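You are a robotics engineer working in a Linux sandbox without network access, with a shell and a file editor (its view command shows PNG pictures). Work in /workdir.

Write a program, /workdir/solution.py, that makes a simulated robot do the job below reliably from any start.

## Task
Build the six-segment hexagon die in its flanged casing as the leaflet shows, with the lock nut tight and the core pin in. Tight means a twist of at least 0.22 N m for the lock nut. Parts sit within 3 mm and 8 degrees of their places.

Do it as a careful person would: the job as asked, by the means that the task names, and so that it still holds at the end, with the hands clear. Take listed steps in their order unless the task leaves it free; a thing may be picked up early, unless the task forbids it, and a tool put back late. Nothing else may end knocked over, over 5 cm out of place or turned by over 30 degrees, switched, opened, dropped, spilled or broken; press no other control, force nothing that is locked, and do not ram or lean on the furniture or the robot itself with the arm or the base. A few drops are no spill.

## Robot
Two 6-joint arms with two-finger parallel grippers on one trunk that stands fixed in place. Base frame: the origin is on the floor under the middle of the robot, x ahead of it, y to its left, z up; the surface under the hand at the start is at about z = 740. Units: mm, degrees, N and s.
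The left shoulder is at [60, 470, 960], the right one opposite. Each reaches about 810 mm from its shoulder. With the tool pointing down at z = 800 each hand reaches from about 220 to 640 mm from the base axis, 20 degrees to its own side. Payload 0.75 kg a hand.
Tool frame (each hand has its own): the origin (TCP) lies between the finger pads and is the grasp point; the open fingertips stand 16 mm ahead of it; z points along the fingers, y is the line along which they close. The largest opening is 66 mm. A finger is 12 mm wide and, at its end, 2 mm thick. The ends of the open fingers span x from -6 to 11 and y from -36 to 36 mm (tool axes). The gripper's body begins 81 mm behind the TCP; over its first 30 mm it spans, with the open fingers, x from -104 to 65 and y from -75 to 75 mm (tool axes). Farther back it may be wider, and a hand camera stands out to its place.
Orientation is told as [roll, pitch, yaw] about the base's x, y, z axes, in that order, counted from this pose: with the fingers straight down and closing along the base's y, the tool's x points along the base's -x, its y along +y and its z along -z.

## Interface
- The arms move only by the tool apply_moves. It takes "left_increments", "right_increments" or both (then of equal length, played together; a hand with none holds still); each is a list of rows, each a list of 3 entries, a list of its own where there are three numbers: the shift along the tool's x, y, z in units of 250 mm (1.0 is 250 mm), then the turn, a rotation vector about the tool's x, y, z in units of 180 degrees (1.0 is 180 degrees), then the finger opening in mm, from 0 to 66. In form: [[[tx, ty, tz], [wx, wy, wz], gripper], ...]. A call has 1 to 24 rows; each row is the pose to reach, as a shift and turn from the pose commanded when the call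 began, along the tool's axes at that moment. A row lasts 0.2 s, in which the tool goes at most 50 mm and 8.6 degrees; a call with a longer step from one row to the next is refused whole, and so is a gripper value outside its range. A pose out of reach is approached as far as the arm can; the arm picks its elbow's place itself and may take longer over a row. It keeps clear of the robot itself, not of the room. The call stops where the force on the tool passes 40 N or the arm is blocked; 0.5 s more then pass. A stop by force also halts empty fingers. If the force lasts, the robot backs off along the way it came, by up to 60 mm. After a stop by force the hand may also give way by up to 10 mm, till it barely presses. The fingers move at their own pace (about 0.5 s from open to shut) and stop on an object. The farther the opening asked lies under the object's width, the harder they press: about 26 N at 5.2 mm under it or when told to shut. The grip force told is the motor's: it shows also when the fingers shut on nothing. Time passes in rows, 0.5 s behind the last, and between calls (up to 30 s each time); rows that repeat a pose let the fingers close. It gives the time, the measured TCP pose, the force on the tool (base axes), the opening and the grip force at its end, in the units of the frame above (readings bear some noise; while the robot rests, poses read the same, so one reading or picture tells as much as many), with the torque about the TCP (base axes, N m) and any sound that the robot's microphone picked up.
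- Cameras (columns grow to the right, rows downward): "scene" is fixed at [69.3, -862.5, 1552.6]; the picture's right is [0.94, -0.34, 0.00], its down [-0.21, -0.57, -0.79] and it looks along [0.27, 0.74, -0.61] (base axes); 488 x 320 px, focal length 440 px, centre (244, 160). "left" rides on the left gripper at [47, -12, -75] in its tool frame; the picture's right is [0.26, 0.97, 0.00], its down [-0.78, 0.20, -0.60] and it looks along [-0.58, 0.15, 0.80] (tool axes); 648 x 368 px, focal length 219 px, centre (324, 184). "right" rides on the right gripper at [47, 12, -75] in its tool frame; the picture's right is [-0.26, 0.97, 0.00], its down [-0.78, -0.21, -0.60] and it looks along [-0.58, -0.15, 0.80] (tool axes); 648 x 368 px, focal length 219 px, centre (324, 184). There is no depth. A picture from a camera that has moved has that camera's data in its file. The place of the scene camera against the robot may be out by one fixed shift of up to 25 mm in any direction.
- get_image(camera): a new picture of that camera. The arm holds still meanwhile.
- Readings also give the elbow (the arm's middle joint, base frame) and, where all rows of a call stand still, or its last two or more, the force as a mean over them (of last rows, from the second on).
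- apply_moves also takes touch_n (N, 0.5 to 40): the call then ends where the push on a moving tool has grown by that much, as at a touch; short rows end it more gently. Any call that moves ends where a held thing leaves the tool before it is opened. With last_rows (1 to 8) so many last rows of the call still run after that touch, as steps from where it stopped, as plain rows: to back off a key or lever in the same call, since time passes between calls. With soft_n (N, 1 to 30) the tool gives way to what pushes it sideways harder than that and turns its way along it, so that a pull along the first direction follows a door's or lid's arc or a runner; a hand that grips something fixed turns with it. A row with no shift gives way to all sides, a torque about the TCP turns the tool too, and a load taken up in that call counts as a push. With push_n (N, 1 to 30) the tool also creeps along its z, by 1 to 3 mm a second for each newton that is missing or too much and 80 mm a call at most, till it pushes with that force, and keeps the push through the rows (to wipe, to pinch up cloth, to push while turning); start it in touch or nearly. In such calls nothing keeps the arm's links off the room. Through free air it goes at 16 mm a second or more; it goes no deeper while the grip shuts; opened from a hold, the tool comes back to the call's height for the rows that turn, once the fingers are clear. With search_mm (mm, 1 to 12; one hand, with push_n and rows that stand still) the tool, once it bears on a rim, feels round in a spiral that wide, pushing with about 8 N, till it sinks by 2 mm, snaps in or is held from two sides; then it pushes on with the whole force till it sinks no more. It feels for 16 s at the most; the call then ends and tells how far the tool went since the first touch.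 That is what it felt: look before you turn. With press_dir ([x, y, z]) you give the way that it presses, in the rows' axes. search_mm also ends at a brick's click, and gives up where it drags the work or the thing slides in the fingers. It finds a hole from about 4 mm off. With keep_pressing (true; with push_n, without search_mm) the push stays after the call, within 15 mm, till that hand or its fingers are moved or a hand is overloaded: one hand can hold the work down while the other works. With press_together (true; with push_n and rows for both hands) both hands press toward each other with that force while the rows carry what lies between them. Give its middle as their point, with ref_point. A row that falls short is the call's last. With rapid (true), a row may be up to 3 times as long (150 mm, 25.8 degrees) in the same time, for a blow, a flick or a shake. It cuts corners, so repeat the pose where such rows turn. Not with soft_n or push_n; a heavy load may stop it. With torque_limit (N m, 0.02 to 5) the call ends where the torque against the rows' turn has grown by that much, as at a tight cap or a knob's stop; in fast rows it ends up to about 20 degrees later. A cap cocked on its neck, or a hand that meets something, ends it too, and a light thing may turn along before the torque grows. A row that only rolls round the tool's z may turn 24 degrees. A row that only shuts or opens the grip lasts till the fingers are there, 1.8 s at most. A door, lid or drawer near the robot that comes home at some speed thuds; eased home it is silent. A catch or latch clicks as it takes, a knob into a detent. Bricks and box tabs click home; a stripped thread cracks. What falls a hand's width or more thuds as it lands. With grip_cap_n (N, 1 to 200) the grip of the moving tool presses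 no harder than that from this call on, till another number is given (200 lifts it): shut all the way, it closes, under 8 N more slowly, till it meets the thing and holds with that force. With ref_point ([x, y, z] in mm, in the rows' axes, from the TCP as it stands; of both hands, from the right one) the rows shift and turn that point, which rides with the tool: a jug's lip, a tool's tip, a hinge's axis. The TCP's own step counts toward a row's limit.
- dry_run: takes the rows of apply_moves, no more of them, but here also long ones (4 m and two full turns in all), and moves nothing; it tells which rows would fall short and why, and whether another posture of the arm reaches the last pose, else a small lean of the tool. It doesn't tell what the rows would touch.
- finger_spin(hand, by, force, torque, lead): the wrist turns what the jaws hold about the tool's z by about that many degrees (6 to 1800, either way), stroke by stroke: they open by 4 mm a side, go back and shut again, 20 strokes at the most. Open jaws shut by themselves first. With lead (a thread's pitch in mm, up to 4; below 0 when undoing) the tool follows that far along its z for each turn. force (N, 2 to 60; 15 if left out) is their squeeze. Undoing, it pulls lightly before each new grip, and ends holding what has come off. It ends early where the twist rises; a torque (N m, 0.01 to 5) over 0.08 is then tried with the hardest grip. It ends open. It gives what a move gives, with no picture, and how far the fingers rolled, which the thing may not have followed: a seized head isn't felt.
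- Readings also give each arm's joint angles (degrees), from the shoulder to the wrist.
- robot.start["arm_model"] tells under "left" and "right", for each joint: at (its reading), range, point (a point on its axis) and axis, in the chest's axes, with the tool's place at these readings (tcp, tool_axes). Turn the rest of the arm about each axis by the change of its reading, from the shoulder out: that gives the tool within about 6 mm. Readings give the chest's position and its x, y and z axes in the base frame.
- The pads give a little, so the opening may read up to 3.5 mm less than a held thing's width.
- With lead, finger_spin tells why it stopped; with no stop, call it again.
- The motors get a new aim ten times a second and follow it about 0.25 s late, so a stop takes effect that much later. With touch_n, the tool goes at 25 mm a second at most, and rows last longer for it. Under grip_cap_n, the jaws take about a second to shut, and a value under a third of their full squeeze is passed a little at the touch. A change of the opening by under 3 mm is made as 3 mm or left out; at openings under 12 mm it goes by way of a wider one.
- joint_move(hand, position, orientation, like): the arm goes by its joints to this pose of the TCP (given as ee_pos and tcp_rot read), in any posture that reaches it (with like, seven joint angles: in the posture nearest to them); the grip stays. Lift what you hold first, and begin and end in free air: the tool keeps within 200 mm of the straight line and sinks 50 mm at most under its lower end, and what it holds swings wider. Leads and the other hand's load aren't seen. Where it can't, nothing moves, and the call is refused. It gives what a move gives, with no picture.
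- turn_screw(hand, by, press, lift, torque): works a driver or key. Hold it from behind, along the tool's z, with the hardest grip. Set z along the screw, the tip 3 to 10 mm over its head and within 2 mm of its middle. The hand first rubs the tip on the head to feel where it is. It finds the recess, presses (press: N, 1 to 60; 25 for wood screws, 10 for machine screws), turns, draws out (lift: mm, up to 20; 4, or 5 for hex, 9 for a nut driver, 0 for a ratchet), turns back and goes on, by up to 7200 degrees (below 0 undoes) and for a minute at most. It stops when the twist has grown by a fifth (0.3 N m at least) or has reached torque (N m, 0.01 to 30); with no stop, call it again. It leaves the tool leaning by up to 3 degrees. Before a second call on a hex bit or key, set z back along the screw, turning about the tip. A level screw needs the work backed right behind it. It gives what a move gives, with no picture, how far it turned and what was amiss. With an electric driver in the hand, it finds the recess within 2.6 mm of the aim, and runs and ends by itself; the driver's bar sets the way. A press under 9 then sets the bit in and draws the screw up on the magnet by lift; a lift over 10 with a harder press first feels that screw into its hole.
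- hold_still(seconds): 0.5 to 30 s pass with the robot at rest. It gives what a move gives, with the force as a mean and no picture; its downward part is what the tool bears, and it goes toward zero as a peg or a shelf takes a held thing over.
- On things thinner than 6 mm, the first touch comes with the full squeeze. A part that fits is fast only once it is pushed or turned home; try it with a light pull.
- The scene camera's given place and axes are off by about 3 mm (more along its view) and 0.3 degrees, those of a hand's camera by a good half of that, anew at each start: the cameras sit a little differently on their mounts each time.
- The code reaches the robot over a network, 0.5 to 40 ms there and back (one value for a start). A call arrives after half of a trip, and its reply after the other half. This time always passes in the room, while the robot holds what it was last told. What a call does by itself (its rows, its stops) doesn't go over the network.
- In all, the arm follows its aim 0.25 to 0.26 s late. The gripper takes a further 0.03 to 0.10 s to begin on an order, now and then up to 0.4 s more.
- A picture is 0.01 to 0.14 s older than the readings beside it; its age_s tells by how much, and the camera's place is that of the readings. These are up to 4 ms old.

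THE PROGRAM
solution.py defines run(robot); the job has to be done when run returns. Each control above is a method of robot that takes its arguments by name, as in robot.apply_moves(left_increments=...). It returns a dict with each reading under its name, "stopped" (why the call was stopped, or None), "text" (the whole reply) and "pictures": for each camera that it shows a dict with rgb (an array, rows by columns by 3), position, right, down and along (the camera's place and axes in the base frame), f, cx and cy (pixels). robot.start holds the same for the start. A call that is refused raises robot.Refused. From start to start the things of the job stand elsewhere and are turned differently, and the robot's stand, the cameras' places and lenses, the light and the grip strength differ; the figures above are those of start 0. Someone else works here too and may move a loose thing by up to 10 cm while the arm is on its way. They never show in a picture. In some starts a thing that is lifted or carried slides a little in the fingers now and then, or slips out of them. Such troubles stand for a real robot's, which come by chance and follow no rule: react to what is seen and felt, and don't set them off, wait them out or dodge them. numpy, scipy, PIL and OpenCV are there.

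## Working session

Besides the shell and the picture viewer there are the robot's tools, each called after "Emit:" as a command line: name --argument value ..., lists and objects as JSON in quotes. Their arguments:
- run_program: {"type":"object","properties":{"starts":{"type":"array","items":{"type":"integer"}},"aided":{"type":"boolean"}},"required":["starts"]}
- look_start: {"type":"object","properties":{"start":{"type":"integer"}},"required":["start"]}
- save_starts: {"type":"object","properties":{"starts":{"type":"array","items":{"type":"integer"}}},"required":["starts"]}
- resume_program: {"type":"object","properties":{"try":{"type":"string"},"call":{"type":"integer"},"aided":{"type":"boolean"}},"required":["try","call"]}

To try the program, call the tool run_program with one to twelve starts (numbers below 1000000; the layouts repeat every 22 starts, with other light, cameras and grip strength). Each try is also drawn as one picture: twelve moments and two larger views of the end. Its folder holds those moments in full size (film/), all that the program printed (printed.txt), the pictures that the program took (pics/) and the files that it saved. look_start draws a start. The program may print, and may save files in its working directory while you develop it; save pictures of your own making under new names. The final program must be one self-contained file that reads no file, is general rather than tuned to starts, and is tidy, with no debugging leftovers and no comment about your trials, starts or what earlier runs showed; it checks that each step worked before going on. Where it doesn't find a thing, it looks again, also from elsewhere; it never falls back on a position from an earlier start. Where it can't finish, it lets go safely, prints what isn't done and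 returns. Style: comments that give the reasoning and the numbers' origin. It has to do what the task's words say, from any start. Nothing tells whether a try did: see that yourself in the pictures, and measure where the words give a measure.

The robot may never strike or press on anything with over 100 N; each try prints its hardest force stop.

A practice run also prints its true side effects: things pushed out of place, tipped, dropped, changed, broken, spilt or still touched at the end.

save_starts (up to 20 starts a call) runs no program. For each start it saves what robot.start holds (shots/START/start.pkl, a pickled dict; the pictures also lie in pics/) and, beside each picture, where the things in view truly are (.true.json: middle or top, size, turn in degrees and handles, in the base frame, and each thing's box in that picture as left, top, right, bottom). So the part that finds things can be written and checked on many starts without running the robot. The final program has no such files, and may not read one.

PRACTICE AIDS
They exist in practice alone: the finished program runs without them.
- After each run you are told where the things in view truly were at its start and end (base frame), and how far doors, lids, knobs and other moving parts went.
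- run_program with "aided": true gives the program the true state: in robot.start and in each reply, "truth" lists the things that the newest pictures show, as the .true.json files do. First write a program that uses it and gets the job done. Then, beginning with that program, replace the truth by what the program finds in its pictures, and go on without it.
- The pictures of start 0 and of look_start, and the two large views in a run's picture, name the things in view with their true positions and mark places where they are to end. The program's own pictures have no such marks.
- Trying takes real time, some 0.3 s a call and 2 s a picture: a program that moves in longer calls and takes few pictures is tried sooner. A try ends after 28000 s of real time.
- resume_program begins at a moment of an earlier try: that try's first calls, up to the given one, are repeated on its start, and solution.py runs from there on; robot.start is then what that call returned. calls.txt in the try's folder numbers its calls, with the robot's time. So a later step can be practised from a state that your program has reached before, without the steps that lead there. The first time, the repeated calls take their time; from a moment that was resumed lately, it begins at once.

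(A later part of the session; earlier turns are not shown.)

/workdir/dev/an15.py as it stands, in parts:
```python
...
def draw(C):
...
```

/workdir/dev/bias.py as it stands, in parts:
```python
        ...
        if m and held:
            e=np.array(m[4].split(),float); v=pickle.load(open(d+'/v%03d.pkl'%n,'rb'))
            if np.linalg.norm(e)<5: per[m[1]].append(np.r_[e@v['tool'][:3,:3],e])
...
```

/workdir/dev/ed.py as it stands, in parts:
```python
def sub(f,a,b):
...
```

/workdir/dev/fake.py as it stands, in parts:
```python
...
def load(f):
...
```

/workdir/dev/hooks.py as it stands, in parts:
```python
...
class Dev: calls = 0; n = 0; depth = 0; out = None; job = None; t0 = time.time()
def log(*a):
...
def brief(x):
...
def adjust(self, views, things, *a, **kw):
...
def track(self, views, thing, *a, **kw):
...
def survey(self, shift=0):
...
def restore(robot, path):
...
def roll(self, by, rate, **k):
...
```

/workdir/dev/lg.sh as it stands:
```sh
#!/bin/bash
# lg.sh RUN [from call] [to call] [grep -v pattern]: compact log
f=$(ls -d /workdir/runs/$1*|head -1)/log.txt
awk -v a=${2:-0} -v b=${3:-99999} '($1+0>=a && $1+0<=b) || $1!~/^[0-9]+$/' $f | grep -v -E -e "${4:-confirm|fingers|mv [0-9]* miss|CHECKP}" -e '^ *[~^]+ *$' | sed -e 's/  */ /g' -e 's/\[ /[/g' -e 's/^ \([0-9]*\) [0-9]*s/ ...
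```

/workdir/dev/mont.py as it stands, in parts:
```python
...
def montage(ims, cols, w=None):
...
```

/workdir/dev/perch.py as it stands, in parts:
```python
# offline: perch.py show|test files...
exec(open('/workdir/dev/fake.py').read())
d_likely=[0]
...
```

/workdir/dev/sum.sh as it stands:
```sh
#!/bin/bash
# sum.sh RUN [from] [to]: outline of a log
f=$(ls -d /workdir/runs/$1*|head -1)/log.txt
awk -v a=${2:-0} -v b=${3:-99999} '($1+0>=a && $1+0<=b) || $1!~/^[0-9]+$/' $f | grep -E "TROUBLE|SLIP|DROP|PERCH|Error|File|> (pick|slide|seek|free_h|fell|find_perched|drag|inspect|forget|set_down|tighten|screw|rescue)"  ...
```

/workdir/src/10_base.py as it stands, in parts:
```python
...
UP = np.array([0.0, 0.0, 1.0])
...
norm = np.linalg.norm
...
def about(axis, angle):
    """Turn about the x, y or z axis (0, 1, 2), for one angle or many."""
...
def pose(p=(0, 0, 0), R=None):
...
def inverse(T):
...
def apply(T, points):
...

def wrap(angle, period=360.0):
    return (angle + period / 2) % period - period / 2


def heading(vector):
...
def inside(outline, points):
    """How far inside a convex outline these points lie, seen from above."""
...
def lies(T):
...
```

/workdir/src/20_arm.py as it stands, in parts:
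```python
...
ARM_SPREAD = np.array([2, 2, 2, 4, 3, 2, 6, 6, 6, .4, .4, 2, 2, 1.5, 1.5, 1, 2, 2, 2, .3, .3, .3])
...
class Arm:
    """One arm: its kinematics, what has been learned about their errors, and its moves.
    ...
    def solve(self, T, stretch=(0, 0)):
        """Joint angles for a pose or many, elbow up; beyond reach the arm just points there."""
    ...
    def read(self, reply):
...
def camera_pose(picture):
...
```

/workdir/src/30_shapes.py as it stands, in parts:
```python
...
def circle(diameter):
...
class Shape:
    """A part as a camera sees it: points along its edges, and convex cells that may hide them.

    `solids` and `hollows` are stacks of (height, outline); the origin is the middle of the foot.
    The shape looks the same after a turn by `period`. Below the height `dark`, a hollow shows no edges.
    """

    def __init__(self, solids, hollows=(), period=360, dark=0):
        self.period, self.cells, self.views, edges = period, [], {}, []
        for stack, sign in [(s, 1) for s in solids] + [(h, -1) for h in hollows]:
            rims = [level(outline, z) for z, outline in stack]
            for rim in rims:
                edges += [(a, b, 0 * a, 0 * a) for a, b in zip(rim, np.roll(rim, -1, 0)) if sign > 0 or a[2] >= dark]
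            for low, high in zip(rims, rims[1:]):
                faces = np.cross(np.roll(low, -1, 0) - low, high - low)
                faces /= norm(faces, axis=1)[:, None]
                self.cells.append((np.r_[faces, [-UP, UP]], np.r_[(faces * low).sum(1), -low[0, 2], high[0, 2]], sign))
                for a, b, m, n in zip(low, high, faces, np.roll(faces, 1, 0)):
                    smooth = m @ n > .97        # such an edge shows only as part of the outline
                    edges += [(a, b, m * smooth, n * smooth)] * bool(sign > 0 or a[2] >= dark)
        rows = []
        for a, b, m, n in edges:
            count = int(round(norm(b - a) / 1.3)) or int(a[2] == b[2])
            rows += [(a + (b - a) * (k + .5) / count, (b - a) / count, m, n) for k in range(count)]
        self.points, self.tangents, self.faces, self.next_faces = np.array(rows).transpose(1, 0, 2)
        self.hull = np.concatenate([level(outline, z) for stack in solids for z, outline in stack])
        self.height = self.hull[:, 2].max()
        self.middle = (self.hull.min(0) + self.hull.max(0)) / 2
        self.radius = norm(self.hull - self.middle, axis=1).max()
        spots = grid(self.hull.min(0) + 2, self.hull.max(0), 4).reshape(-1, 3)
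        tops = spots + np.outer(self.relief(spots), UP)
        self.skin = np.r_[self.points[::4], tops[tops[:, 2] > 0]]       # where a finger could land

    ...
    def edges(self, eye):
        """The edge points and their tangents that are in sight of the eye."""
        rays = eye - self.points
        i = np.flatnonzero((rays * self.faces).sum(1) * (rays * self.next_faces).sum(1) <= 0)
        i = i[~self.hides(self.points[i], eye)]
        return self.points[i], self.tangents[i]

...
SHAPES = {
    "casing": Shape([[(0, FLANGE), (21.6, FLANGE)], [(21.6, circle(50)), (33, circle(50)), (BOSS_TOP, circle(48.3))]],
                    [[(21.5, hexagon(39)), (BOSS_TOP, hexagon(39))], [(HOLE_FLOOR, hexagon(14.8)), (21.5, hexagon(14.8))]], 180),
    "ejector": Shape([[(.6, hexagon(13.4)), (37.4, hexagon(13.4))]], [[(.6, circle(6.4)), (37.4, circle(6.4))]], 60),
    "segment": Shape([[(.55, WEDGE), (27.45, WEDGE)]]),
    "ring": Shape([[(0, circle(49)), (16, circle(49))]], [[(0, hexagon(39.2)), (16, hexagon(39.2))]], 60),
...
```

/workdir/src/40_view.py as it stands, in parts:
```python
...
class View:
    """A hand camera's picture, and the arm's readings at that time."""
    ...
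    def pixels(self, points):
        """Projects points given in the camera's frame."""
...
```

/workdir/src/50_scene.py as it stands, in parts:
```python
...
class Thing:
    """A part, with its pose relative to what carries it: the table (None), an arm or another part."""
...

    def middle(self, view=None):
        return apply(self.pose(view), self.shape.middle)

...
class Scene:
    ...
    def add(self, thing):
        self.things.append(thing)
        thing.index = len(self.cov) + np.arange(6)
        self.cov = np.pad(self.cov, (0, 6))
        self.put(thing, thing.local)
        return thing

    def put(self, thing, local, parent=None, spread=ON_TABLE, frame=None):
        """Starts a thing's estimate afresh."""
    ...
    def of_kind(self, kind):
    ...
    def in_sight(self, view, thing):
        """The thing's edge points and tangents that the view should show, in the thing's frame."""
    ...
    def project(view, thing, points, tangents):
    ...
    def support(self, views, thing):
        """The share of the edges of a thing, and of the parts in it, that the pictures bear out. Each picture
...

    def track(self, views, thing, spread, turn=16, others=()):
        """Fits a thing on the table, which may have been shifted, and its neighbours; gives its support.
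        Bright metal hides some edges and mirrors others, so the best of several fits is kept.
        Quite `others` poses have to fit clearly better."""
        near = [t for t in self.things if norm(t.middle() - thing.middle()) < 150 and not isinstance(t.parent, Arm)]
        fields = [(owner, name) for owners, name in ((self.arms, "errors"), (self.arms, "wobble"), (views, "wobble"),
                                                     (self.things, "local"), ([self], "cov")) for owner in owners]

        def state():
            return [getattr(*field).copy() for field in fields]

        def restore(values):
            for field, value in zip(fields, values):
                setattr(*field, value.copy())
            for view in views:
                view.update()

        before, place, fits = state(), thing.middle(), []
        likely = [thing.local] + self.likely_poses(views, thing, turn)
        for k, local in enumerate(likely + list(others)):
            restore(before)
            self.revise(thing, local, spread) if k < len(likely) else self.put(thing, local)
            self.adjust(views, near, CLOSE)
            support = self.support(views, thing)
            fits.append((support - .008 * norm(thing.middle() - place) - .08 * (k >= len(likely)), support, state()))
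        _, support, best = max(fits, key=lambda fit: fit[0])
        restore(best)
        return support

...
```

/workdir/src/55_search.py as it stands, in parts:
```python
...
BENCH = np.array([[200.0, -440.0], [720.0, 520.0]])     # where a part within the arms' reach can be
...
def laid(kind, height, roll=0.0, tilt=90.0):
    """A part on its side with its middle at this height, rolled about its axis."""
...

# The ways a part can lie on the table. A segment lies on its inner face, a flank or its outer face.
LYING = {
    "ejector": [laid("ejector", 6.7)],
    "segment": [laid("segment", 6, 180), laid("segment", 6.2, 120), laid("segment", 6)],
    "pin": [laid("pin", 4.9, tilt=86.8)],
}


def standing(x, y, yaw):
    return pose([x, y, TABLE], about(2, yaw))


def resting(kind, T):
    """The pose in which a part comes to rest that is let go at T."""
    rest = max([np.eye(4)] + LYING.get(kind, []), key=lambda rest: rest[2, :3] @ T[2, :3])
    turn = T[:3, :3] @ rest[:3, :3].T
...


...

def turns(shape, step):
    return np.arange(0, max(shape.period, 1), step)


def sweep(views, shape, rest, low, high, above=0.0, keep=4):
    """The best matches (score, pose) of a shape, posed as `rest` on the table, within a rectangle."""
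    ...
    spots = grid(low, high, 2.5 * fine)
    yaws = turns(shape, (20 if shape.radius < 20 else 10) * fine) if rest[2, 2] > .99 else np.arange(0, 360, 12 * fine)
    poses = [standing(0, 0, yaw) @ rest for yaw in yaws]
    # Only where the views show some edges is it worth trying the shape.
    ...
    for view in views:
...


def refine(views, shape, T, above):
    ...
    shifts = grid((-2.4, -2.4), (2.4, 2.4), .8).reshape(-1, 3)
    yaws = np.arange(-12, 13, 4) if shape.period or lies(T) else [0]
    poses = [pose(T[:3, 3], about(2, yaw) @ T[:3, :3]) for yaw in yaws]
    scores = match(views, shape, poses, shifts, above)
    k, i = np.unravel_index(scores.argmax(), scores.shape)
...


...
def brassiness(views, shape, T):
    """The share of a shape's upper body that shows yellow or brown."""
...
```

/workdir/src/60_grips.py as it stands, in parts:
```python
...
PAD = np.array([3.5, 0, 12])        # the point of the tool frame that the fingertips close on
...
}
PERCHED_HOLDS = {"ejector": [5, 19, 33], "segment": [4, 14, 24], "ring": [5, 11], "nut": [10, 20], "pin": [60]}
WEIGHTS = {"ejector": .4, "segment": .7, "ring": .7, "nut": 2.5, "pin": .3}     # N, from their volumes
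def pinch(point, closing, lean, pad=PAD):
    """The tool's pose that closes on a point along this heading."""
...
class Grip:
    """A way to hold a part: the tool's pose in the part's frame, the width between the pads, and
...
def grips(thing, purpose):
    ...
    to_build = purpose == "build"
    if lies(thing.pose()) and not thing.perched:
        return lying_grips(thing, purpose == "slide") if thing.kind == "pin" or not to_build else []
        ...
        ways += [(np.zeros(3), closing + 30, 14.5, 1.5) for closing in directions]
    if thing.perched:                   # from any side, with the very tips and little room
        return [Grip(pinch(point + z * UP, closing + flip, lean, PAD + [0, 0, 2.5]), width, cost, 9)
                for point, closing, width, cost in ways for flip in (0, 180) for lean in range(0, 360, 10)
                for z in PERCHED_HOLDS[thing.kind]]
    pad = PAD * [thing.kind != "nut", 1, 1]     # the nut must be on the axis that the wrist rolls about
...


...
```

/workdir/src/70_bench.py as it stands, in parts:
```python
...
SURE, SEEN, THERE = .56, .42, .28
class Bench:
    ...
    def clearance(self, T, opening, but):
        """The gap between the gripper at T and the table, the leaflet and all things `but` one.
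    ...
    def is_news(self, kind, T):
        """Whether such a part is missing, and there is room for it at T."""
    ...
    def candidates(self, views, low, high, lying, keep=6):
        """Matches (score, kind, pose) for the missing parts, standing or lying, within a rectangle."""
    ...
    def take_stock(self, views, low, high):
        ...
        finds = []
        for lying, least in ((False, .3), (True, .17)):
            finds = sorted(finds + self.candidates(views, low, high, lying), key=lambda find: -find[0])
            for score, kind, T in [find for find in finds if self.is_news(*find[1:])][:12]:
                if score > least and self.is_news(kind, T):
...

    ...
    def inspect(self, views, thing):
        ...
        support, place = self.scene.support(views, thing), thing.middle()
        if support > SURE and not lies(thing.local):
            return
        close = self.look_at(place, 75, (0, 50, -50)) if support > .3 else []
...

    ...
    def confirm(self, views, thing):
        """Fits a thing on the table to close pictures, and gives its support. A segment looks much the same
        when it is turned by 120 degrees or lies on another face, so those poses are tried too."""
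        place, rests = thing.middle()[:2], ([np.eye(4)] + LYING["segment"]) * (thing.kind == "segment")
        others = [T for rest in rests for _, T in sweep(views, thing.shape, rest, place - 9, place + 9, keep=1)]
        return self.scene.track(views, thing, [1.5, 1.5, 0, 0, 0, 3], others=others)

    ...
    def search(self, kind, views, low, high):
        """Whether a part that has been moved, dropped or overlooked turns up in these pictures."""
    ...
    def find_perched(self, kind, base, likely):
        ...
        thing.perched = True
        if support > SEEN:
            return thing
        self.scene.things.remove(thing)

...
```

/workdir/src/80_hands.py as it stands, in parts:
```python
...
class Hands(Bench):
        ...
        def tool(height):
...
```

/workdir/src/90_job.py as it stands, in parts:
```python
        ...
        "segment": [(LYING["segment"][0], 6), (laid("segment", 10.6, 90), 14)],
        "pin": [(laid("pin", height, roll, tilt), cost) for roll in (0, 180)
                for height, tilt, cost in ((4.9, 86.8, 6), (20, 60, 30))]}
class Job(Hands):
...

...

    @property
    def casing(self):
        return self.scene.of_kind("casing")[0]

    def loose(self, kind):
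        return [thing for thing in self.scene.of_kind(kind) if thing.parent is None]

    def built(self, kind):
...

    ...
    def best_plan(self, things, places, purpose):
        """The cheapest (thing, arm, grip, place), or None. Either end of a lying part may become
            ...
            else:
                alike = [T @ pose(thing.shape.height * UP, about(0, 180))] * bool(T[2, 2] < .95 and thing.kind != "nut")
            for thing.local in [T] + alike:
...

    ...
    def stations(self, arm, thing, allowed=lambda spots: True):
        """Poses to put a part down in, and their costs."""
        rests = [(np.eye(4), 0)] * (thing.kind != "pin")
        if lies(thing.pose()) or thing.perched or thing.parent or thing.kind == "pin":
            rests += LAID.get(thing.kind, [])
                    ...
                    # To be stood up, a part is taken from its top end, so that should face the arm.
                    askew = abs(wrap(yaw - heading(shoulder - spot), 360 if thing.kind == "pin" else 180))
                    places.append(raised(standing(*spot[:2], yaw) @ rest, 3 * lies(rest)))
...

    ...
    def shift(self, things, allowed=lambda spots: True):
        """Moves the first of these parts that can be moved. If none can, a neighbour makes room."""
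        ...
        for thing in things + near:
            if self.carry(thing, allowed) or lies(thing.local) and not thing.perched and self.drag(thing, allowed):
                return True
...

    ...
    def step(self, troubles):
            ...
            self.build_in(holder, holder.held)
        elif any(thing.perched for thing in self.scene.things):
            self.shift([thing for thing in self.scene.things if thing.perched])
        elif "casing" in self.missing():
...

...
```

```bash
cd /workdir && cat > dev/offv.py <<'EOF'
# offline: job at a checkpoint, and views by number from a run's pictures
exec(open('/workdir/dev/lib.py').read())
exec(open('/workdir/dev/hooks.py').read()); Dev.out=sys.stdout; Dev.quiet=True
def rundir(r): return glob.glob('/workdir/runs/%s*'%r)[0]
def offjob(r,cp):
    class R: pass
    return restore(R,'%s/cp%d.pkl'%(rundir(r),cp))
def offviews(job,r,ns,opening=66):
    d=rundir(r)+'/pics/'; fs=sorted([f for f in os.listdir(d) if f.endswith('png') and not f.startswith('000')],key=lambda f:int(f.split('_')[0]))
    st=pickle.load(open(rundir(r)+'/survey.pkl','rb'))[0]
    class R: start=st
    out=[]
    for n in ns:
        f=fs[n-1]; name=f[:-4].split('_')[1]; arm=[a for a in job.arms if a.name==name][0]; j=json.load(open(d+f[:-3]+'json')); j['rgb']=cv2.imread(d+f)[:,:,::-1].copy()
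        q0=arm.q; arm.q=arm.solve(camera_pose(j)@inverse(Arm(R,name).mount)); arm.opening=opening; v=View(arm,j); v.no=n; out.append(v); arm.q=q0
    return out
def show(job,views,things,centre,z=2.5,h=70,cols=4):
    ims=[]
    for v in views:
        c=v.pixels(apply(inverse(v.T),centre)); x,y=(np.clip(c,h,v.size-h)-h).astype(int)
        im=cv2.resize((255*(v.rgb[y:y+2*h,x:x+2*h,::-1]/255.)**.8).astype(np.uint8),None,fx=z,fy=z,interpolation=cv2.INTER_CUBIC)
        for t in things:
            for u in (job.scene.project(v,t,*job.scene.in_sight(v,t))[0]-[x,y]+.5)*z-.5: cv2.circle(im,(int(round(u[0])),int(round(u[1]))),0,(0,0,255),-1)
        ims.append(im)
    cv2.imwrite('/workdir/v/a.png',montage(ims,cols))
EOF
cat > dev/t57.py <<'EOF'
exec(open('/workdir/dev/offv.py').read())
job=offjob('030_start57',720); P=np.array([340.5,-44.5,745])
for ns,lo,hi in (((115,116,117),P[:2]-140,P[:2]+140),((118,119,120),P[:2]-15,P[:2]+15),(range(125,143),*BENCH),(range(149,167),*BENCH)):
    views=offviews(job,'030_start57',ns); job.scene.adjust(views,job.scene.things); t0=time.time()
    for s,k,T in job.candidates(views,np.maximum(lo,BENCH[0]),hi,True): print('  %.2f'%s,k,apply(T,SHAPES[k].middle).round(),int(heading(T[:3,2])),'brass %.2f'%brassiness(views,SHAPES[k],T),job.is_news(k,T))
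    print(time.time()-t0)
EOF
OMP_NUM_THREADS=1 python3 dev/t57.py
```

```text
  0.39 pin [341.0 -47.0 745.0] -88 brass 0.43 True
  0.29 pin [342.0 -59.0 745.0] -84 brass 0.00 True
  0.19 pin [198.0  -1.0 745.0] 96 brass 0.00 True
  0.17 pin [203.0 -30.0 745.0] -80 brass 0.00 True
  0.17 pin [201.0 -15.0 745.0] -84 brass 0.00 True
  0.17 pin [198.0 -55.0 745.0] -92 brass 0.00 True
  0.15 pin [ 228.0   93.0  745.0] -100 brass 0.00 True
1.4360036849975586
  0.47 pin [341.0 -45.0 745.0] -88 brass 0.86 True
0.1439204216003418
  0.40 pin [ 489.0 -379.0  745.0] 0 brass 0.41 False
  0.39 pin [ 477.0 -379.0  745.0] 0 brass 0.48 True
  0.38 pin [ 536.0 -379.0  745.0] 180 brass 0.44 False
  0.39 pin [ 441.0 -379.0  745.0] 180 brass 0.57 False
  0.30 pin [628.0 -10.0 745.0] -100 brass 0.00 False
  0.29 pin [ 627.0   10.0  745.0] -100 brass 0.00 False
  0.29 pin [ 628.0   27.0  745.0] 100 brass 0.00 False
29.509012460708618
  0.32 pin [ 631.0 -100.0  745.0] -96 brass 0.00 False
  0.32 pin [ 632.0 -115.0  745.0] -96 brass 0.00 False
  0.31 pin [ 625.0  149.0  745.0] 100 brass 0.00 False
  0.32 pin [ 626.0  110.0  745.0] 100 brass 0.00 False
  0.31 pin [ 627.0   90.0  745.0] 100 brass 0.00 False
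  0.30 pin [ 625.0  168.0  745.0] 96 brass 0.00 False
  0.29 pin [630.0 -32.0 745.0] -96 brass 0.00 False
28.483290910720825
```

```bash
cd /workdir && cat > dev/t57.py <<'EOF'
exec(open('/workdir/dev/offv.py').read())
job=offjob('030_start57',720); P=np.array([340.5,-44.5,745])
for ns,lo,hi in ((range(125,143),*BENCH),(range(149,167),*BENCH)):
    views=offviews(job,'030_start57',ns); job.scene.adjust(views,job.scene.things); t0=time.time(); job.mirages=[]
    c=sorted(job.candidates(views,np.maximum(lo,BENCH[0]),hi,True,120),key=lambda f:-f[0]); n=0
    for i,(s,k,T) in enumerate(c):
        news=job.is_news(k,T); n+=news
        if news and n<14 or norm(apply(T,SHAPES[k].middle)-P)<12:
            t=job.scene.add(Thing(k,T)); s0=job.scene.support(views,t); job.scene.adjust(views,[t],fresh=False); s1=job.scene.support(views,t); job.scene.things.remove(t)
            print(i,n,'  %.2f'%s,k,apply(T,SHAPES[k].middle).round(),int(heading(T[:3,2])),'brass %.2f'%brassiness(views,SHAPES[k],T),news,'sup %.2f %.2f'%(s0,s1))
    print(time.time()-t0)
print(job.leaflet[:3,3],[ (apply(pose(),[x,y,0])[:2],round(inside(job.mat,np.array([x,y,0.])))) for x,y in ((200,0),(400,-340),(400,340),(630,0))])
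EOF
OMP_NUM_THREADS=1 python3 dev/t57.py
```

```text
0 1   0.40 pin [ 492.0 -379.0  745.0] 0 brass 0.45 True sup 0.23 0.26
1 2   0.39 pin [ 477.0 -379.0  745.0] 0 brass 0.47 True sup 0.23 0.24
2 3   0.39 pin [ 421.0 -379.0  745.0] 180 brass 0.44 True sup 0.24 0.24
3 4   0.39 pin [ 440.0 -379.0  745.0] 180 brass 0.55 True sup 0.25 0.27
4 5   0.38 pin [337.0 -46.0 745.0] -84 brass 0.93 True sup 0.32 0.60
5 6   0.38 pin [ 536.0 -379.0  745.0] 180 brass 0.44 True sup 0.21 0.21
6 7   0.37 pin [ 496.0  402.0  745.0] -92 brass 0.66 True sup 0.24 0.27
7 8   0.35 pin [ 357.0 -379.0  745.0] 180 brass 0.48 True sup 0.22 0.23
10 9   0.35 pin [ 369.0 -379.0  745.0] 180 brass 0.55 True sup 0.17 0.20
11 10   0.33 pin [ 297.0 -381.0  745.0] 0 brass 0.48 True sup 0.22 0.24
12 11   0.32 pin [ 230.0 -382.0  745.0] 180 brass 0.60 True sup 0.26 0.33
13 12   0.32 pin [ 459.0 -379.0  745.0] 0 brass 0.38 True sup 0.24 0.23
16 13   0.29 pin [ 493.0  371.0  745.0] -84 brass 0.82 True sup 0.16 0.18
30.67461395263672
0 1   0.37 pin [ 495.0  400.0  745.0] 92 brass 0.92 True sup 0.20 0.26
1 2   0.36 pin [339.0 -46.0 745.0] 88 brass 0.75 True sup 0.22 0.33
2 3   0.35 pin [ 494.0  364.0  745.0] -92 brass 0.97 True sup 0.14 0.16
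3 4   0.34 pin [ 308.0 -378.0  745.0] 176 brass 0.48 True sup 0.10 0.21
5 5   0.34 pin [ 281.0 -377.0  745.0] 176 brass 0.48 True sup 0.13 0.22
6 6   0.34 pin [ 493.0  329.0  745.0] 92 brass 0.84 True sup 0.15 0.20
7 7   0.32 pin [ 481.0 -380.0  745.0] 4 brass 0.40 True sup 0.18 0.18
10 8   0.32 pin [ 240.0 -378.0  745.0] 0 brass 0.80 True sup 0.17 0.20
14 9   0.31 pin [ 421.0 -382.0  745.0] 180 brass 0.67 True sup 0.21 0.19
16 10   0.31 pin [ 647.0 -378.0  745.0] 180 brass 0.64 True sup 0.22 0.21
17 11   0.30 pin [ 340.0 -378.0  745.0] -176 brass 0.78 True sup 0.16 0.18
18 12   0.30 pin [ 668.0 -378.0  745.0] 180 brass 0.43 True sup 0.22 0.23
20 13   0.30 pin [ 550.0 -378.0  745.0] 180 brass 0.41 True sup 0.18 0.22
32.171743631362915
[626.0  -4.0 740.0] [(array([ 200.0,    0.0]), -30), (array([ 400.0, -340.0]), 16), (array([ 400.0,  340.0]), -136), (array([ 630.0,    0.0]), 61)]
```

```bash
cd /workdir && grep -h PERCH runs/030*/log.txt | sed -e 's/  */ /g' -e 's/\[ /[/g' | cut -c1-210; grep -h -E "SLIP" runs/030*/log.txt | sed -e 's/  */ /g' | cut -c1-120;  grep -h -E "DROP" runs/030*/log.txt | awk '{print $4}' | cut -d@ -f1 | sort | uniq -c
```

```text
 617 1072s PERCH pin on casing 0.46 [-0.3 0.3 22.0] tilt 0 [(354, -208, 745, -167, 87)] [(340, -8, 757, 115, 0)]
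 232 437s PERCH ejector on casing 0.79 [-2.5 10.4 16.8] tilt 131 [(464, 138, 773, -123, 49)] [(466, 128, 757, -169, 0)]
 448 762s PERCH nut on casing 0.69 [45.6 -35.0 9.1] tilt 26 [(385, -32, 767, -135, 27)] [(340, 3, 757, -91, 0)]
 486 855s PERCH nut on casing 0.72 [41.6 -40.0 9.3] tilt 26 [(381, -37, 767, -138, 27)] [(340, 3, 757, -91, 0)]
 326 579s PERCH segment on casing 0.69 [18.9 32.3 17.9] tilt 179 [(328, -1, 776, -31, 0), (317, 18, 776, 89, 0), (305, -1, 776, -150, 0), (335, 37, 776, -91, 0), (327, 12, 776, 30, 0), (306, 12, 776, 149, 0)] [
 361 673s PERCH segment on casing 0.67 [19.5 38.6 18.1] tilt 179 [(328, -1, 776, -31, 0), (317, 18, 776, 89, 0), (305, -1, 776, -150, 0), (335, 44, 776, -92, 0), (327, 12, 776, 30, 0), (306, 12, 776, 149, 0)] [
 645 1199s PERCH pin on casing None [(337, -39, 745, -172, 87)] [(321, 25, 757, 3, 0)]
 332 584s SLIP at [561.0, 136.2, 761.1] [270.2, -424.0, 996.5]
 346 604s SLIP at [547.8, 138.5, 761.4] [270.5, -424.0, 996.9]
 329 590s SLIP at (array([ 335.8, -235.6, 789.2]), 'segment') [267.7, 432.0, 996.5] [338.7, -226.7, 806.4]
 93 182s SLIP at (array([ 305.1, -343.6, 824.4]), 'ejector') [266.0, 422.1, 1000.4] [316.6, -208.4, 822.1]
 337 629s SLIP at (array([340.4, 27.3, 800.1]), 'segment') [339.0, 38.4, 819.6] [259.7, -417.4, 995.8]
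 428 816s SLIP at (array([ 424.9, -305.7, 789.6]), 'ring') [256.9, 432.9, 994.9] [421.4, -298.3, 845.9]
      8 ejector
      6 nut
      7 pin
      2 ring
     16 segment
```

```bash
cd /workdir && dev/sum.sh 030_start48 280 470; dev/lg.sh 030_start48 322 348 'confirm|CHECKP|truth|adj' | cut -c1-130; echo; dev/sum.sh 030_start44 | grep -B6 -A5 "out of the"
```

```text
320 > drag segment@[570 131 746] 
320 > slide left segment@[570 131 746] ( 105 w 16) [432 167 746] y59
332 SLIP at [561.0, 136.2, 761] [270.2, -424.0, 996]
334 TROUBLE the left arm's move ended early (stopped in row 4 (left hand): the held thing left the t
334 > drag segment@[558 134 746] 
334 > slide left segment@[558 134 746] ( 105 w 16) [419 167 746] y59
346 SLIP at [547.8, 138.5, 761] [270.5, -424.0, 996]
348 TROUBLE the left arm's move ended early (stopped in row 4 (left hand): the held thing left the t
348 > pick left segment@[544 136 746] ( 90 w 27)
360 > set_down left [385 157 749] y77
371 > pick left segment@[398 148 746] ( 90 w 21)
382 > set_down left [361 157 749] y77
392 > pick left segment@[372 146 746] ( 60 w 21)
403 > set_down left [396 136 740] y40
413 > pick left segment@[394 133 754] ( 0 w 12)
450 > pick left segment@[466 -7 753] ( 25 w 12)
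461 > set_down left [420 64 740] y20
325 fingers 28 -> 27.9 0.0
327 mv 20 miss [-0.6 0.5 0.8 -0.1 0.2 0.0] F [-1.4 1.8 -0.9]
329 mv 5 miss [-0.8 0.3 1.2 -0.2 0.2 0.2] F [-1.3 0.9 -0.1]
330 mv 13 c miss [0.1 0.5 -0.6 -0.2 -0.0 0.2] F [-1.5 0.7 0.5]
331 fingers 12 -> 14.3 8.6
332 SLIP at [561.0, 136.2, 761.1] [270.2, -424.0, 996.5]
332 !! apply_moves left joints allow a turn about the tool's z of: [180.0, -170.0] | stopped in row 4 (left hand): the held thing 
334 fingers 28 -> 27.5 0.1
334 TROUBLE the left arm's move ended early (stopped in row 4 (left hand): the held thing left the tool; the commanded pose is now
334 TROUBLE the left arm's move ended early (stopped in row 4 (left hand): the held thing left the tool; the commanded pose is now
334 TROUBLE the left arm's move ended early (stopped in row 4 (left hand): the held thing left the tool; the commanded pose is now
334 TROUBLE the left arm's move ended early (stopped in row 4 (left hand): the held thing left the tool; the commanded pose is now
334 > build segment
334 > shift (segment@[558.1 134.5 746.2],segment@[466.0 -7.4 753.9],segment@[500.7 -40.0 754.0])
334 > drag segment@[558.1 134.5 746.2] 
334 > slide left segment@[558.1 134.5 746.2] grip(lean 105 w 16) [419.9 167.1 746.2] y59
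338 fingers 28 -> 27.5 0.0
340 mv 20 miss [-0.6 0.1 -3.2 0.0 0.3 -0.1] F [2.1 -0.2 -1.1]
342 mv 9 miss [0.5 -0.2 -0.7 0.0 -0.1 -0.2] F [-1.4 0.5 0.3]
343 mv 15 c miss [-0.6 1.3 -0.9 0.3 0.2 0.1] F [0.5 -0.6 -0.5]
344 mv 2 miss [0.3 0.3 -0.8 -0.0 -0.1 0.1] F [-0.7 1.2 1.5]
345 fingers 12 -> 14.5 9.7
346 SLIP at [547.8, 138.5, 761.4] [270.5, -424.0, 996.9]
346 !! apply_moves left joints allow a turn about the tool's z of: [180.0, -170.0] | stopped in row 4 (left hand): the held thing 
348 fingers 28 -> 27.9 0.0
348 TROUBLE the left arm's move ended early (stopped in row 4 (left hand): the held thing left the tool; the commanded pose is now
348 TROUBLE the left arm's move ended early (stopped in row 4 (left hand): the held thing left the tool; the commanded pose is now
348 TROUBLE the left arm's move ended early (stopped in row 4 (left hand): the held thing left the tool; the commanded pose is now
348 TROUBLE the left arm's move ended early (stopped in row 4 (left hand): the held thing left the tool; the commanded pose is now
348 > build segment
348 > shift (segment@[544.7 136.5 746.2],segment@[466.0 -7.4 753.9],segment@[500.6 -40.0 754.0])
348 > pick left segment@[544.2 136.8 746.2] grip(lean 90 w 27)

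362 > inspect (v74,v75,v76) segment@[338 48 746]
369 > pick left segment@[452 225 754] ( 0 w 12)
400 > pick left segment@[445 35 753] ( 5 w 12)
433 > pick left segment@[338 48 746] ( 90 w 27)
445 > set_down left [319 87 749] y-123
456 > pick left segment@[311 99 746] ( 45 w 21)
464 TROUBLE out of the left arm's reach
464 > pick left segment@[312 99 746] ( 60 w 21)
477 > set_down left [324 76 740] y20
489 > pick left segment@[324 75 754] ( 0 w 12)
525 > pick left segment@[544 18 753] ( 30 w 12)
536 > set_down left [480 124 740] y20
```

```bash
cd /workdir && python3 dev/ov.py 030_start46 1.6 200,60,460,300 92p 95p 96p
```

```text
(no output)
```

View /workdir/v/a.png

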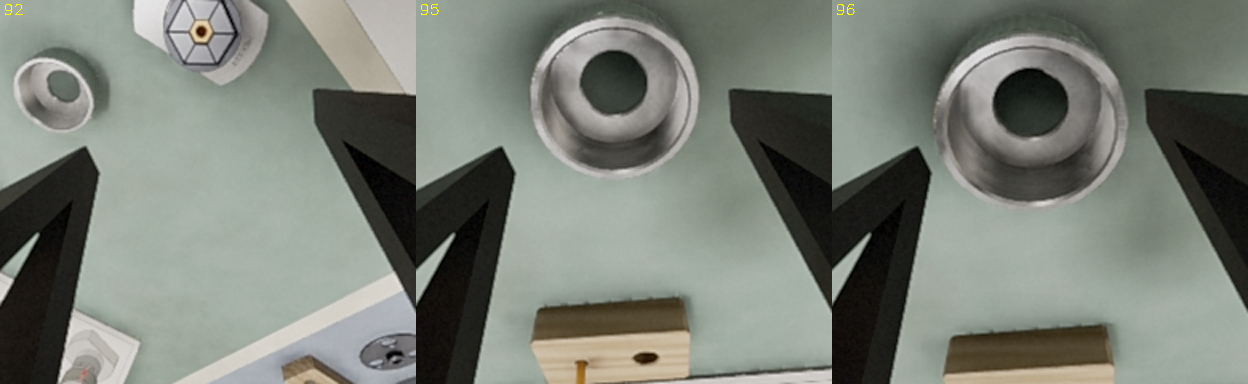

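```bash
cd /workdir && cat dev/ed.py && cp -r src src_bak3 && cat > dev/p40.py <<'EOF'
exec(open('/workdir/dev/ed.py').read())
# dim edges show when seen from below
sub('30_shapes', '''The shape looks the same after a turn by `period`. Below the height `dark`, a hollow shows no edges.''',
 '''The shape looks the same after a turn by `period`. Seen from above, a hollow is black below the height `dark`.''')
sub('30_shapes', '''        self.period, self.cells, self.views, edges = period, [], {}, []''', '''        self.period, self.dark, self.cells, self.views, edges = period, dark, [], {}, []''')
sub('30_shapes', '''edges += [(a, b, 0 * a, 0 * a) for a, b in zip(rim, np.roll(rim, -1, 0)) if sign > 0 or a[2] >= dark]''',
 '''edges += [(a, b, 0 * a, 0 * a, sign) for a, b in zip(rim, np.roll(rim, -1, 0))]''')
sub('30_shapes', '''edges += [(a, b, m * smooth, n * smooth)] * bool(sign > 0 or a[2] >= dark)
        rows = []
        for a, b, m, n in edges:''', '''edges.append((a, b, m * smooth, n * smooth, sign))
        rows, dim = [], []
        for a, b, m, n, sign in edges:''')
sub('30_shapes', '''for k in range(count)]
''', '''for k in range(count)]
            dim += [sign < 0 and a[2] < dark] * count
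        self.dim = np.array(dim)
''')
sub('30_shapes', '''        i = np.flatnonzero((rays * self.faces).sum(1) * (rays * self.next_faces).sum(1) <= 0)
''', '''        outline = (rays * self.faces).sum(1) * (rays * self.next_faces).sum(1) <= 0
        i = np.flatnonzero(outline & ~(self.dim & (eye[2] > self.dark)))
''')
sub('50_scene', '''    def middle(self, view=None):''', '''    @property
    def awry(self):
        """Whether it rests in a way that it has to be got out of by whatever grip there is."""
        toppled = self.kind in ("nut", "ring") and self.parent is None and self.local[2, 2] < .9
        return self.perched or toppled

    def middle(self, view=None):''')
sub('50_scene', '''        self.things.append(thing)
        thing.index = len(self.cov) + np.arange(6)
        self.cov = np.pad(self.cov, (0, 6))
''', '''        """Gives a thing the first six unknowns that are not in use."""
        places = range(len(self.arms) * len(ARM_SPREAD), len(self.cov) + 1, 6)
        thing.index = min(set(places) - {other.index[0] for other in self.things}) + np.arange(6)
        self.cov = np.pad(self.cov, (0, 6 * (thing.index[0] == len(self.cov))))
        self.things.append(thing)
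''')
sub('50_scene', '''        Quite `others` poses have to fit clearly better."""''', '''        The `others`, poses quite unlike the present one, have to fit clearly better."""''')
sub('55_search', '''# The ways a part can lie on the table. A segment lies on its inner face, a flank or its outer face.''',
 '''# The ways a part can lie on the table. A segment lies on its inner face, a flank or its outer face;
# the nut on its side or upside down.''')
sub('55_search', '''    "pin": [laid("pin", 4.9, tilt=86.8)],
}''', '''    "ring": [laid("ring", 24.5)],
    "nut": [laid("nut", 29), laid("nut", 15, tilt=180)],
    "pin": [laid("pin", 4.9, tilt=86.8)],
}''')
sub('55_search', '''    rest = max([np.eye(4)] + LYING.get(kind, []), key''', '''    if SHAPES[kind].period == 0:    # a round part's own turn is of no account
        T = T @ pose(R=about(2, heading(-T[2, :3])))
    rest = max([np.eye(4)] + LYING.get(kind, []), key''')
sub('55_search', '''    yaws = turns(shape, (20 if shape.radius < 20 else 10) * fine) if rest[2, 2] > .99 else np.arange(0, 360, 12 * fine)
''', '''    step = min(12, 220 / shape.radius) if lies(rest) else 20 if shape.radius < 20 else 10
    yaws = np.arange(0, 360 if lies(rest) else max(shape.period, 1), step * fine)
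''')
sub('55_search', '''def turns(shape, step):
    return np.arange(0, max(shape.period, 1), step)


''', '')
sub('55_search', '''    yaws = np.arange(-12, 13, 4) if shape.period or lies(T) else [0]
    poses = [pose(T[:3, 3], about(2, yaw) @ T[:3, :3]) for yaw in yaws]
''', '''    yaws = np.arange(-3, 4) * (4 if shape.radius < 30 or not lies(T) else 1.5) if shape.period or lies(T) else [0]
    poses = [spun(T, apply(T, shape.middle), yaw) for yaw in yaws]
''')
sub('10_base', '''def wrap(angle''', '''def spun(T, point, yaw):
    """T, turned about the upright through a point."""
    return pose(point, about(2, yaw)) @ pose(-point) @ T


def wrap(angle''')
sub('70_bench', '''        for lying, least in ((False, .3), (True, .17)):
            finds = sorted(finds + self.candidates(views, low, high, lying), key=lambda find: -find[0])
            for score, kind, T in [find for find in finds if self.is_news(*find[1:])][:12]:''',
 '''        for lying, least, keep in ((False, .3, 6), (True, .17, 30)):       # any long edge matches a lying part
            finds = sorted(finds + self.candidates(views, low, high, lying, keep), key=lambda find: -find[0])
            for score, kind, T in [find for find in finds if self.is_news(*find[1:])][:6 + keep]:''')
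sub('70_bench', '''        if support > SURE and not lies(thing.local):
            return''', '''        if support > SURE and thing.local[2, 2] > .9:
            return''')
sub('70_bench', '''when it is turned by 120 degrees or lies on another face, so those poses are tried too."""
        place, rests = thing.middle()[:2], ([np.eye(4)] + LYING["segment"]) * (thing.kind == "segment")
        others = [T for rest in rests for _, T in sweep(views, thing.shape, rest, place - 9, place + 9, keep=1)]
''', '''when it is turned by 120 degrees or lies on another face, and the nut and a lying pin end for end.
        So those poses are tried too."""
        place, rests = thing.middle()[:2], ([np.eye(4)] + LYING["segment"]) * (thing.kind == "segment")
        others = [T for rest in rests for _, T in sweep(views, thing.shape, rest, place - 9, place + 9, keep=1)]
        if thing.kind == "nut":
            others = [upended(thing)]
        elif thing.kind == "pin" and lies(thing.local):
            others = [spun(thing.local, thing.middle(), 180)]
''')
sub('70_bench', '''        if support > SEEN:
            return thing''', '''        if support > SURE:
            return thing''')
sub('55_search', '''def standing(x, y, yaw):''', '''def upended(thing):
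    return thing.local @ pose(thing.shape.height * UP, about(0, 180))


def standing(x, y, yaw):''')
sub('60_grips', '''PERCHED_HOLDS = {"ejector": [5, 19, 33], "segment": [4, 14, 24], "ring": [5, 11], "nut": [10, 20], "pin": [60]}''',
 '''# A part that rests awry is taken by either end or at its middle, whichever stands clear.
AWRY_HOLDS = {"ejector": [19, 5, 33], "segment": [14, 4, 24], "ring": [8, 4, 12], "nut": [18, 9], "pin": [60]}''')
sub('60_grips', '''    if lies(thing.pose()) and not thing.perched:''', '''    if lies(thing.pose()) and not thing.awry:''')
sub('60_grips', '''    if thing.perched:                   # from any side, with the very tips and little room
        return [Grip(pinch(point + z * UP, closing + flip, lean, PAD + [0, 0, 2.5]), width, cost, 9)
                for point, closing, width, cost in ways for flip in (0, 180) for lean in range(0, 360, 10)
                for z in PERCHED_HOLDS[thing.kind]]''', '''    if thing.awry:                      # from any side, with the very tips and little room
        return [Grip(pinch(point + z * UP, closing + flip, lean, PAD + [0, 0, 2.5]), width, cost + .5 * bool(k), 9)
                for point, closing, width, cost in ways for flip in (0, 180) for lean in range(0, 360, 10)
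                for k, z in enumerate(AWRY_HOLDS[thing.kind])]''')
sub('90_job', '''        "pin": [(laid("pin", height''', '''        "nut": [(laid("nut", 29, roll), 10) for roll in (0, 180)],
        "pin": [(laid("pin", height''')
sub('90_job', '''[T @ pose(thing.shape.height * UP, about(0, 180))] * bool''', '''[upended(thing)] * bool''')
sub('90_job', '''        if lies(thing.pose()) or thing.perched or thing.parent or thing.kind == "pin":''', '''        if lies(thing.pose()) or thing.awry or thing.parent or thing.kind == "pin":''')
sub('90_job', '''360 if thing.kind == "pin" else 180''', '''360 if thing.kind in ("pin", "nut") else 180''')
sub('90_job', '''lies(thing.local) and not thing.perched and self.drag''', '''lies(thing.local) and not thing.awry and self.drag''')
sub('90_job', '''        elif any(thing.perched for thing in self.scene.things):
            self.shift([thing for thing in self.scene.things if thing.perched])''', '''        elif any(thing.awry for thing in self.scene.things):
            self.shift([thing for thing in self.scene.things if thing.awry])''')
EOF
python3 dev/p40.py && cat > dev/t46.py <<'EOF'
exec(open('/workdir/dev/fake.py').read())
import os,random
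def test(f):
    job,arm,v,cas=load(f); n=[t for t in job.scene.of_kind('nut') if t.p=='NoneType' and norm(t.middle()-v.tool[:3,3])<110]
    if not n or arm.held or n[0].local[2,2]<.99: return
    n=n[0]; T=n.local.copy(); a=job.scene.track([v],n,[1.5,1.5,0,0,0,3]); job.scene.put(n,T); job.scene.put(n,upended(n)); b=job.scene.track([v],n,[1.5,1.5,0,0,0,3]); return a,b
R=[]
for run in sorted(glob.glob('runs/0[23][07]_start*')):
    if not run[5:8] in ('027','030'): continue
    L=open(run+'/log.txt').read().split('\n'); out=[]
    for i,l in enumerate(L):
        if '> confirm' in l and 'nut@' in l and ',' not in l.split('(')[1].split(')')[0]:
            r=test(run+'/v%03d.pkl'%int(l.split('(v')[1].split(')')[0]))
            if r: out.append('%.2f/%.2f'%r)
        if len(out)>7: break
    print(run[5:],*out,flush=True)
EOF
OMP_NUM_THREADS=1 python3 dev/t46.py
```

```text
def sub(f,a,b):
    f='/workdir/'+f; s=open(f).read(); assert s.count(a)==1,(f,a,s.count(a)); open(f,'w').write(s.replace(a,b))
def between(f,a,b,new):
    f='/workdir/'+f; s=open(f).read(); i=s.index(a); j=s.index(b,i) if b else len(s); open(f,'w').write(s[:i]+new+s[j:])Traceback (most recent call last):
  File "/workdir/dev/p40.py", line 3, in <module>
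    sub('30_shapes', '''The shape looks the same after a turn by `period`. Below the height `dark`, a hollow shows no edges.''',
    ~~~^^^^^^^^^^^^^^^^^^^^^^^^^^^^^^^^^^^^^^^^^^^^^^^^^^^^^^^^^^^^^^^^^^^^^^^^^^^^^^^^^^^^^^^^^^^^^^^^^^^^^^^^^^^^^^^^^^^^^^^^^
     '''The shape looks the same after a turn by `period`. Seen from above, a hollow is black below the height `dark`.''')
     ^^^^^^^^^^^^^^^^^^^^^^^^^^^^^^^^^^^^^^^^^^^^^^^^^^^^^^^^^^^^^^^^^^^^^^^^^^^^^^^^^^^^^^^^^^^^^^^^^^^^^^^^^^^^^^^^^^^^^
  File "<string>", line 2, in sub
FileNotFoundError: [Errno 2] No such file or directory: '/workdir/30_shapes'
python3.13: can't open file '/workdir/dev/t46.py': [Errno 2] No such file or directory
```

```bash
cd /workdir && cat > dev/ed.py <<'EOF'
def _p(f): return '/workdir/'+f if '/' in f else '/workdir/src/%s.py'%f
def sub(f,a,b):
    f=_p(f); s=open(f).read(); assert s.count(a)==1,(f,a,s.count(a)); open(f,'w').write(s.replace(a,b))
def between(f,a,b,new):
    f=_p(f); s=open(f).read(); i=s.index(a); j=s.index(b,i) if b else len(s); open(f,'w').write(s[:i]+new+s[j:])
EOF
python3 dev/p40.py; cat > dev/t46.py <<'EOF'
exec(open('/workdir/dev/fake.py').read())
import os,random
def test(f):
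    job,arm,v,cas=load(f); n=[t for t in job.scene.of_kind('nut') if t.p=='NoneType' and norm(t.middle()-v.tool[:3,3])<110]
    if not n or arm.held or n[0].local[2,2]<.99: return
    n=n[0]; T=n.local.copy(); a=job.scene.track([v],n,[1.5,1.5,0,0,0,3]); job.scene.put(n,T); job.scene.put(n,upended(n)); b=job.scene.track([v],n,[1.5,1.5,0,0,0,3]); return a,b
R=[]
for run in sorted(glob.glob('runs/0[23][07]_start*')):
    if not run[5:8] in ('027','030'): continue
    L=open(run+'/log.txt').read().split('\n'); out=[]
    for i,l in enumerate(L):
        if '> confirm' in l and 'nut@' in l and ',' not in l.split('(')[1].split(')')[0]:
            r=test(run+'/v%03d.pkl'%int(l.split('(v')[1].split(')')[0]))
            if r: out.append('%.2f/%.2f'%r)
        if len(out)>7: break
    print(run[5:],*out,flush=True)
EOF
OMP_NUM_THREADS=1 python3 dev/t46.py
```

```text
027_start28 0.64/0.32 0.59/0.32
027_start33 0.63/0.37 0.64/0.35
027_start35 0.59/0.32 0.59/0.31 0.44/0.25 0.51/0.33 0.50/0.28
027_start38 0.01/0.01 0.30/0.24 0.52/0.43 0.50/0.31 0.61/0.36 0.63/0.37
027_start39 0.59/0.28 0.44/0.27 0.45/0.24 0.63/0.34 0.51/0.26 0.54/0.36 0.51/0.34
027_start40 0.54/0.32 0.48/0.28 0.58/0.35 0.69/0.38 0.64/0.38
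027_start41 0.64/0.37 0.62/0.36
027_start42 0.52/0.29 0.46/0.33 0.59/0.35 0.67/0.36 0.63/0.34
027_start43 0.59/0.37 0.64/0.37
027_start49 0.63/0.34 0.58/0.33
027_start53 0.54/0.27 0.53/0.30 0.55/0.28 0.67/0.38 0.66/0.38
027_start58 0.63/0.35 0.63/0.34
030_start44 0.61/0.35 0.53/0.34
030_start45 0.59/0.26 0.48/0.21
030_start46 0.61/0.35 0.65/0.34 0.54/0.63 0.35/0.54 0.55/0.63 0.63/0.65 0.60/0.63 0.63/0.67
030_start47 0.68/0.34 0.59/0.32
030_start48 0.70/0.35 0.68/0.37
030_start50 0.61/0.35 0.61/0.33
030_start51 0.67/0.35 0.64/0.32
030_start52 0.66/0.38 0.63/0.36
030_start54 0.68/0.38 0.69/0.38 0.67/0.36 0.67/0.38 0.55/0.35 0.67/0.69 0.59/0.63 0.69/0.70
030_start55 0.60/0.35 0.60/0.32
030_start56 0.58/0.35 0.60/0.34
030_start57 0.56/0.27 0.49/0.27 0.51/0.24 0.63/0.34 0.53/0.29
```

```bash
cd /workdir && cat > dev/p41.py <<'EOF'
exec(open('/workdir/dev/ed.py').read())
sub('50_scene', 'def track(self, views, thing, spread, turn=16, others=()):', 'def track(self, views, thing, spread, turn=16, others=(), margin=0.0):')
sub('50_scene', 'have to fit clearly better."""', 'have to fit better by a `margin`."""')
sub('50_scene', '- .08 * (k >= len(likely))', '- margin * (k >= len(likely))')
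sub('70_bench', '''        return self.scene.track(views, thing, [1.5, 1.5, 0, 0, 0, 3], others=others)''',
'''        # An upturned nut shows all the edges of an upright one and more, so it wins a draw.
        margin = -.03 if thing.kind == "nut" and not thing.awry else .08
        return self.scene.track(views, thing, [1.5, 1.5, 0, 0, 0, 3], others=others, margin=margin)''')
EOF
python3 dev/p41.py; cat > dev/t57.py <<'EOF'
exec(open('/workdir/dev/offv.py').read())
job=offjob('030_start57',720); P=np.array([340.5,-44.5,745]); close=offviews(job,'030_start57',(118,119,120)); job.look_at=lambda p,*a: close if norm(p-P)<30 else []
for ns,lo,hi in (((115,116,117),P[:2]-140,P[:2]+140),(range(125,143),*BENCH),(range(149,167),*BENCH)):
    views=offviews(job,'030_start57',ns); t0=time.time(); job.scene.things=[t for t in job.scene.things if t.kind!='pin']
    print(job.search('pin',views,lo,hi),[(brief(t),t.local[:3,2]) for t in job.scene.of_kind('pin')],time.time()-t0,len(job.scene.cov))
EOF
cat > dev/t46b.py <<'EOF'
exec(open('/workdir/dev/offv.py').read())
for r,cp,ns in (('030_start46',512,(95,96)),('030_start54',562,(113,114))):
    job=offjob(r,cp); nut=job.loose('nut')[0]
    for v in offviews(job,r,ns): job.confirm([v],nut); print(nut.local[2,2],nut.awry)
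    for k in range(3):
        t0=time.time(); plan=job.best_plan([nut], {arm: job.stations(arm, nut) for arm in job.arms}, "carry")
        _,arm,grip,place=plan; T=nut.pose()@grip.tool; T2=place@grip.tool; print(arm.name,brief(grip),'take',T[:3,3],T[:3,2],T[:3,1],job.clearance(T,grip.opening,nut),'put',T2[:3,3],T2[:3,2],'axis',place[:3,2],time.time()-t0)
        job.scene.put(nut,resting('nut',place)); print('  rests',nut.middle(),nut.local[:3,2],nut.awry)
        if not nut.awry: break
EOF
export OMP_NUM_THREADS=1; python3 dev/t57.py | cut -c1-150 | grep -v inspect & python3 dev/t46b.py | cut -c1-220; wait
```

```text
 512    0s  > confirm (v95) nut@[444.8 -44.5 755.0]
 512    0s   adj v95 tool [ 0.0  0.0 -0.1 -0.0 -0.0 -0.0] nut 0.64 d65.5
 512    0s  < confirm 0.64 
-0.9999999983740939 True
 512    0s  > confirm (v96) nut@[445.6 -44.8 755.0]
 512    0s   adj v96 tool [ 0.0  0.1 -0.3 -0.0 -0.1  0.0] nut 0.54 d0.3
 512    0s  < confirm 0.54 
-0.9999999983338462 True
left grip(lean 140 w 58) take [439.3 -42.1 774.3] [ 0.6 -0.3 -0.8] [ 0.4  0.9 -0.0] 5.911440736735411 put [ 403.4  197.7  778.4] [-0.8 -0.2 -0.6] axis [-1.0  0.0  0.0] 0.7629501819610596
  rests [ 384.0  196.0  769.0] [-1.0  0.0  0.0] True
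left grip(lean 50 w 58) take [ 374.4  192.5  781.9] [ 0.6  0.2 -0.7] [ 0.0  1.0  0.3] 37.88118626806363 put [ 405.4  181.4  764.6] [-0.5 -0.5 -0.6] axis [ 0.0  0.0  1.0] 0.33676600456237793
  rests [ 396.0  172.0  755.0] [ 0.0  0.0  1.0] False
 562    0s  > confirm (v113) nut@[ 452.9 -100.7  755.0]
 562    0s   adj v113 tool [ 0.1 -0.0  0.4 -0.0 -0.0 -0.0] nut 0.70 d66.2
 562    0s  < confirm 0.70 
-0.9999999995102928 True
 562    0s  > confirm (v114) nut@[452.6 -99.6 755.0]
 562    0s   adj v114 tool [ 0.0 -0.0 -0.0  0.0 -0.0  0.0] nut 0.63 d2.3
 562    0s  < confirm 0.63 
-0.9999999994727192 True
right grip(lean 130 w 58) take [ 444.1 -102.3  764.0] [ 0.7  0.2 -0.6] [-0.3  1.0 -0.0] 14.137595244532449 put [ 357.2 -127.1  780.6] [-0.7 -0.0 -0.7] axis [-0.9 -0.3  0.0] 0.5940663814544678
  rests [ 348.0 -128.0  769.0] [-0.9 -0.3  0.0] True
right grip(lean 90 w 58) take [ 349.8 -131.4  783.0] [-0.1  0.2 -1.0] [-0.3  0.9  0.3] 48.276879818947165 put [ 386.8 -130.6  786.0] [-0.2  0.2 -1.0] axis [-0.8 -0.6  0.0] 0.530379056930542
  rests [ 384.0 -128.0  769.0] [-0.8 -0.6  0.0] True
right grip(lean 50 w 58) take [ 374.4 -131.5  781.9] [ 0.6  0.3 -0.7] [-0.6  0.7 -0.3] 36.55616085104634 put [ 372.1 -121.6  764.6] [-0.7  0.3 -0.6] axis [ 0.0  0.0  1.0] 0.3977041244506836
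  rests [ 360.0 -116.0  755.0] [ 0.0  0.0  1.0] False
 720    0s  > search pin (v115,v116,v117) [ 200.5 -184.5] [ 480.5   95.5]
 720    0s    > confirm (v118,v119,v120) pin@[340.8 -44.7 744.9]
 720    0s     adj v120 tool [-0.4 -0.3  0.6  0.0  0.1 -0.0] cas 0.70 d0.1 pin 0.65 d0.7
 720    0s    < confirm 0.65 
 720    0s  < search True 
True [('pin@[340.7 -44.3 744.9]', array([ 0.0, -1.0,  0.1]))] 4.182508945465088 338
 720    0s  > search pin (v125,v126,v127) [ 200.0 -440.0] [ 720.0  520.0]
 720    0s   adj v142 tool [ 0.7  0.4 -0.5  0.1  0.2  0.1] 
 720    0s    > confirm (v118,v119,v120) pin@[340.5 -44.5 744.9]
 720    0s     adj v120 tool [-0.4  0.0 -0.0  0.0  0.1 -0.0] cas 0.71 d0.0 pin 0.64 d0.7
 720    0s    < confirm 0.64 
 720    0s  < search True 
True [('pin@[340.6 -44.0 744.9]', array([ 0.0, -1.0,  0.1]))] 53.30095934867859 338
 720    0s  > search pin (v149,v150,v151) [ 200.0 -440.0] [ 720.0  520.0]
 720    0s   adj v166 tool [ 0.2  0.2 -0.2  0.0  0.1  0.1] 
 720    0s    > confirm (v118,v119,v120) pin@[340.5 -44.7 744.9]
 720    0s     adj v120 tool [-0.2 -0.2 -0.1 -0.0  0.1  0.0] cas 0.72 d0.0 pin 0.64 d1.1
 720    0s    < confirm 0.64 
 720    0s  < search True 
True [('pin@[340.7 -43.9 744.9]', array([ 0.0, -1.0,  0.1]))] 53.07652163505554 338
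```

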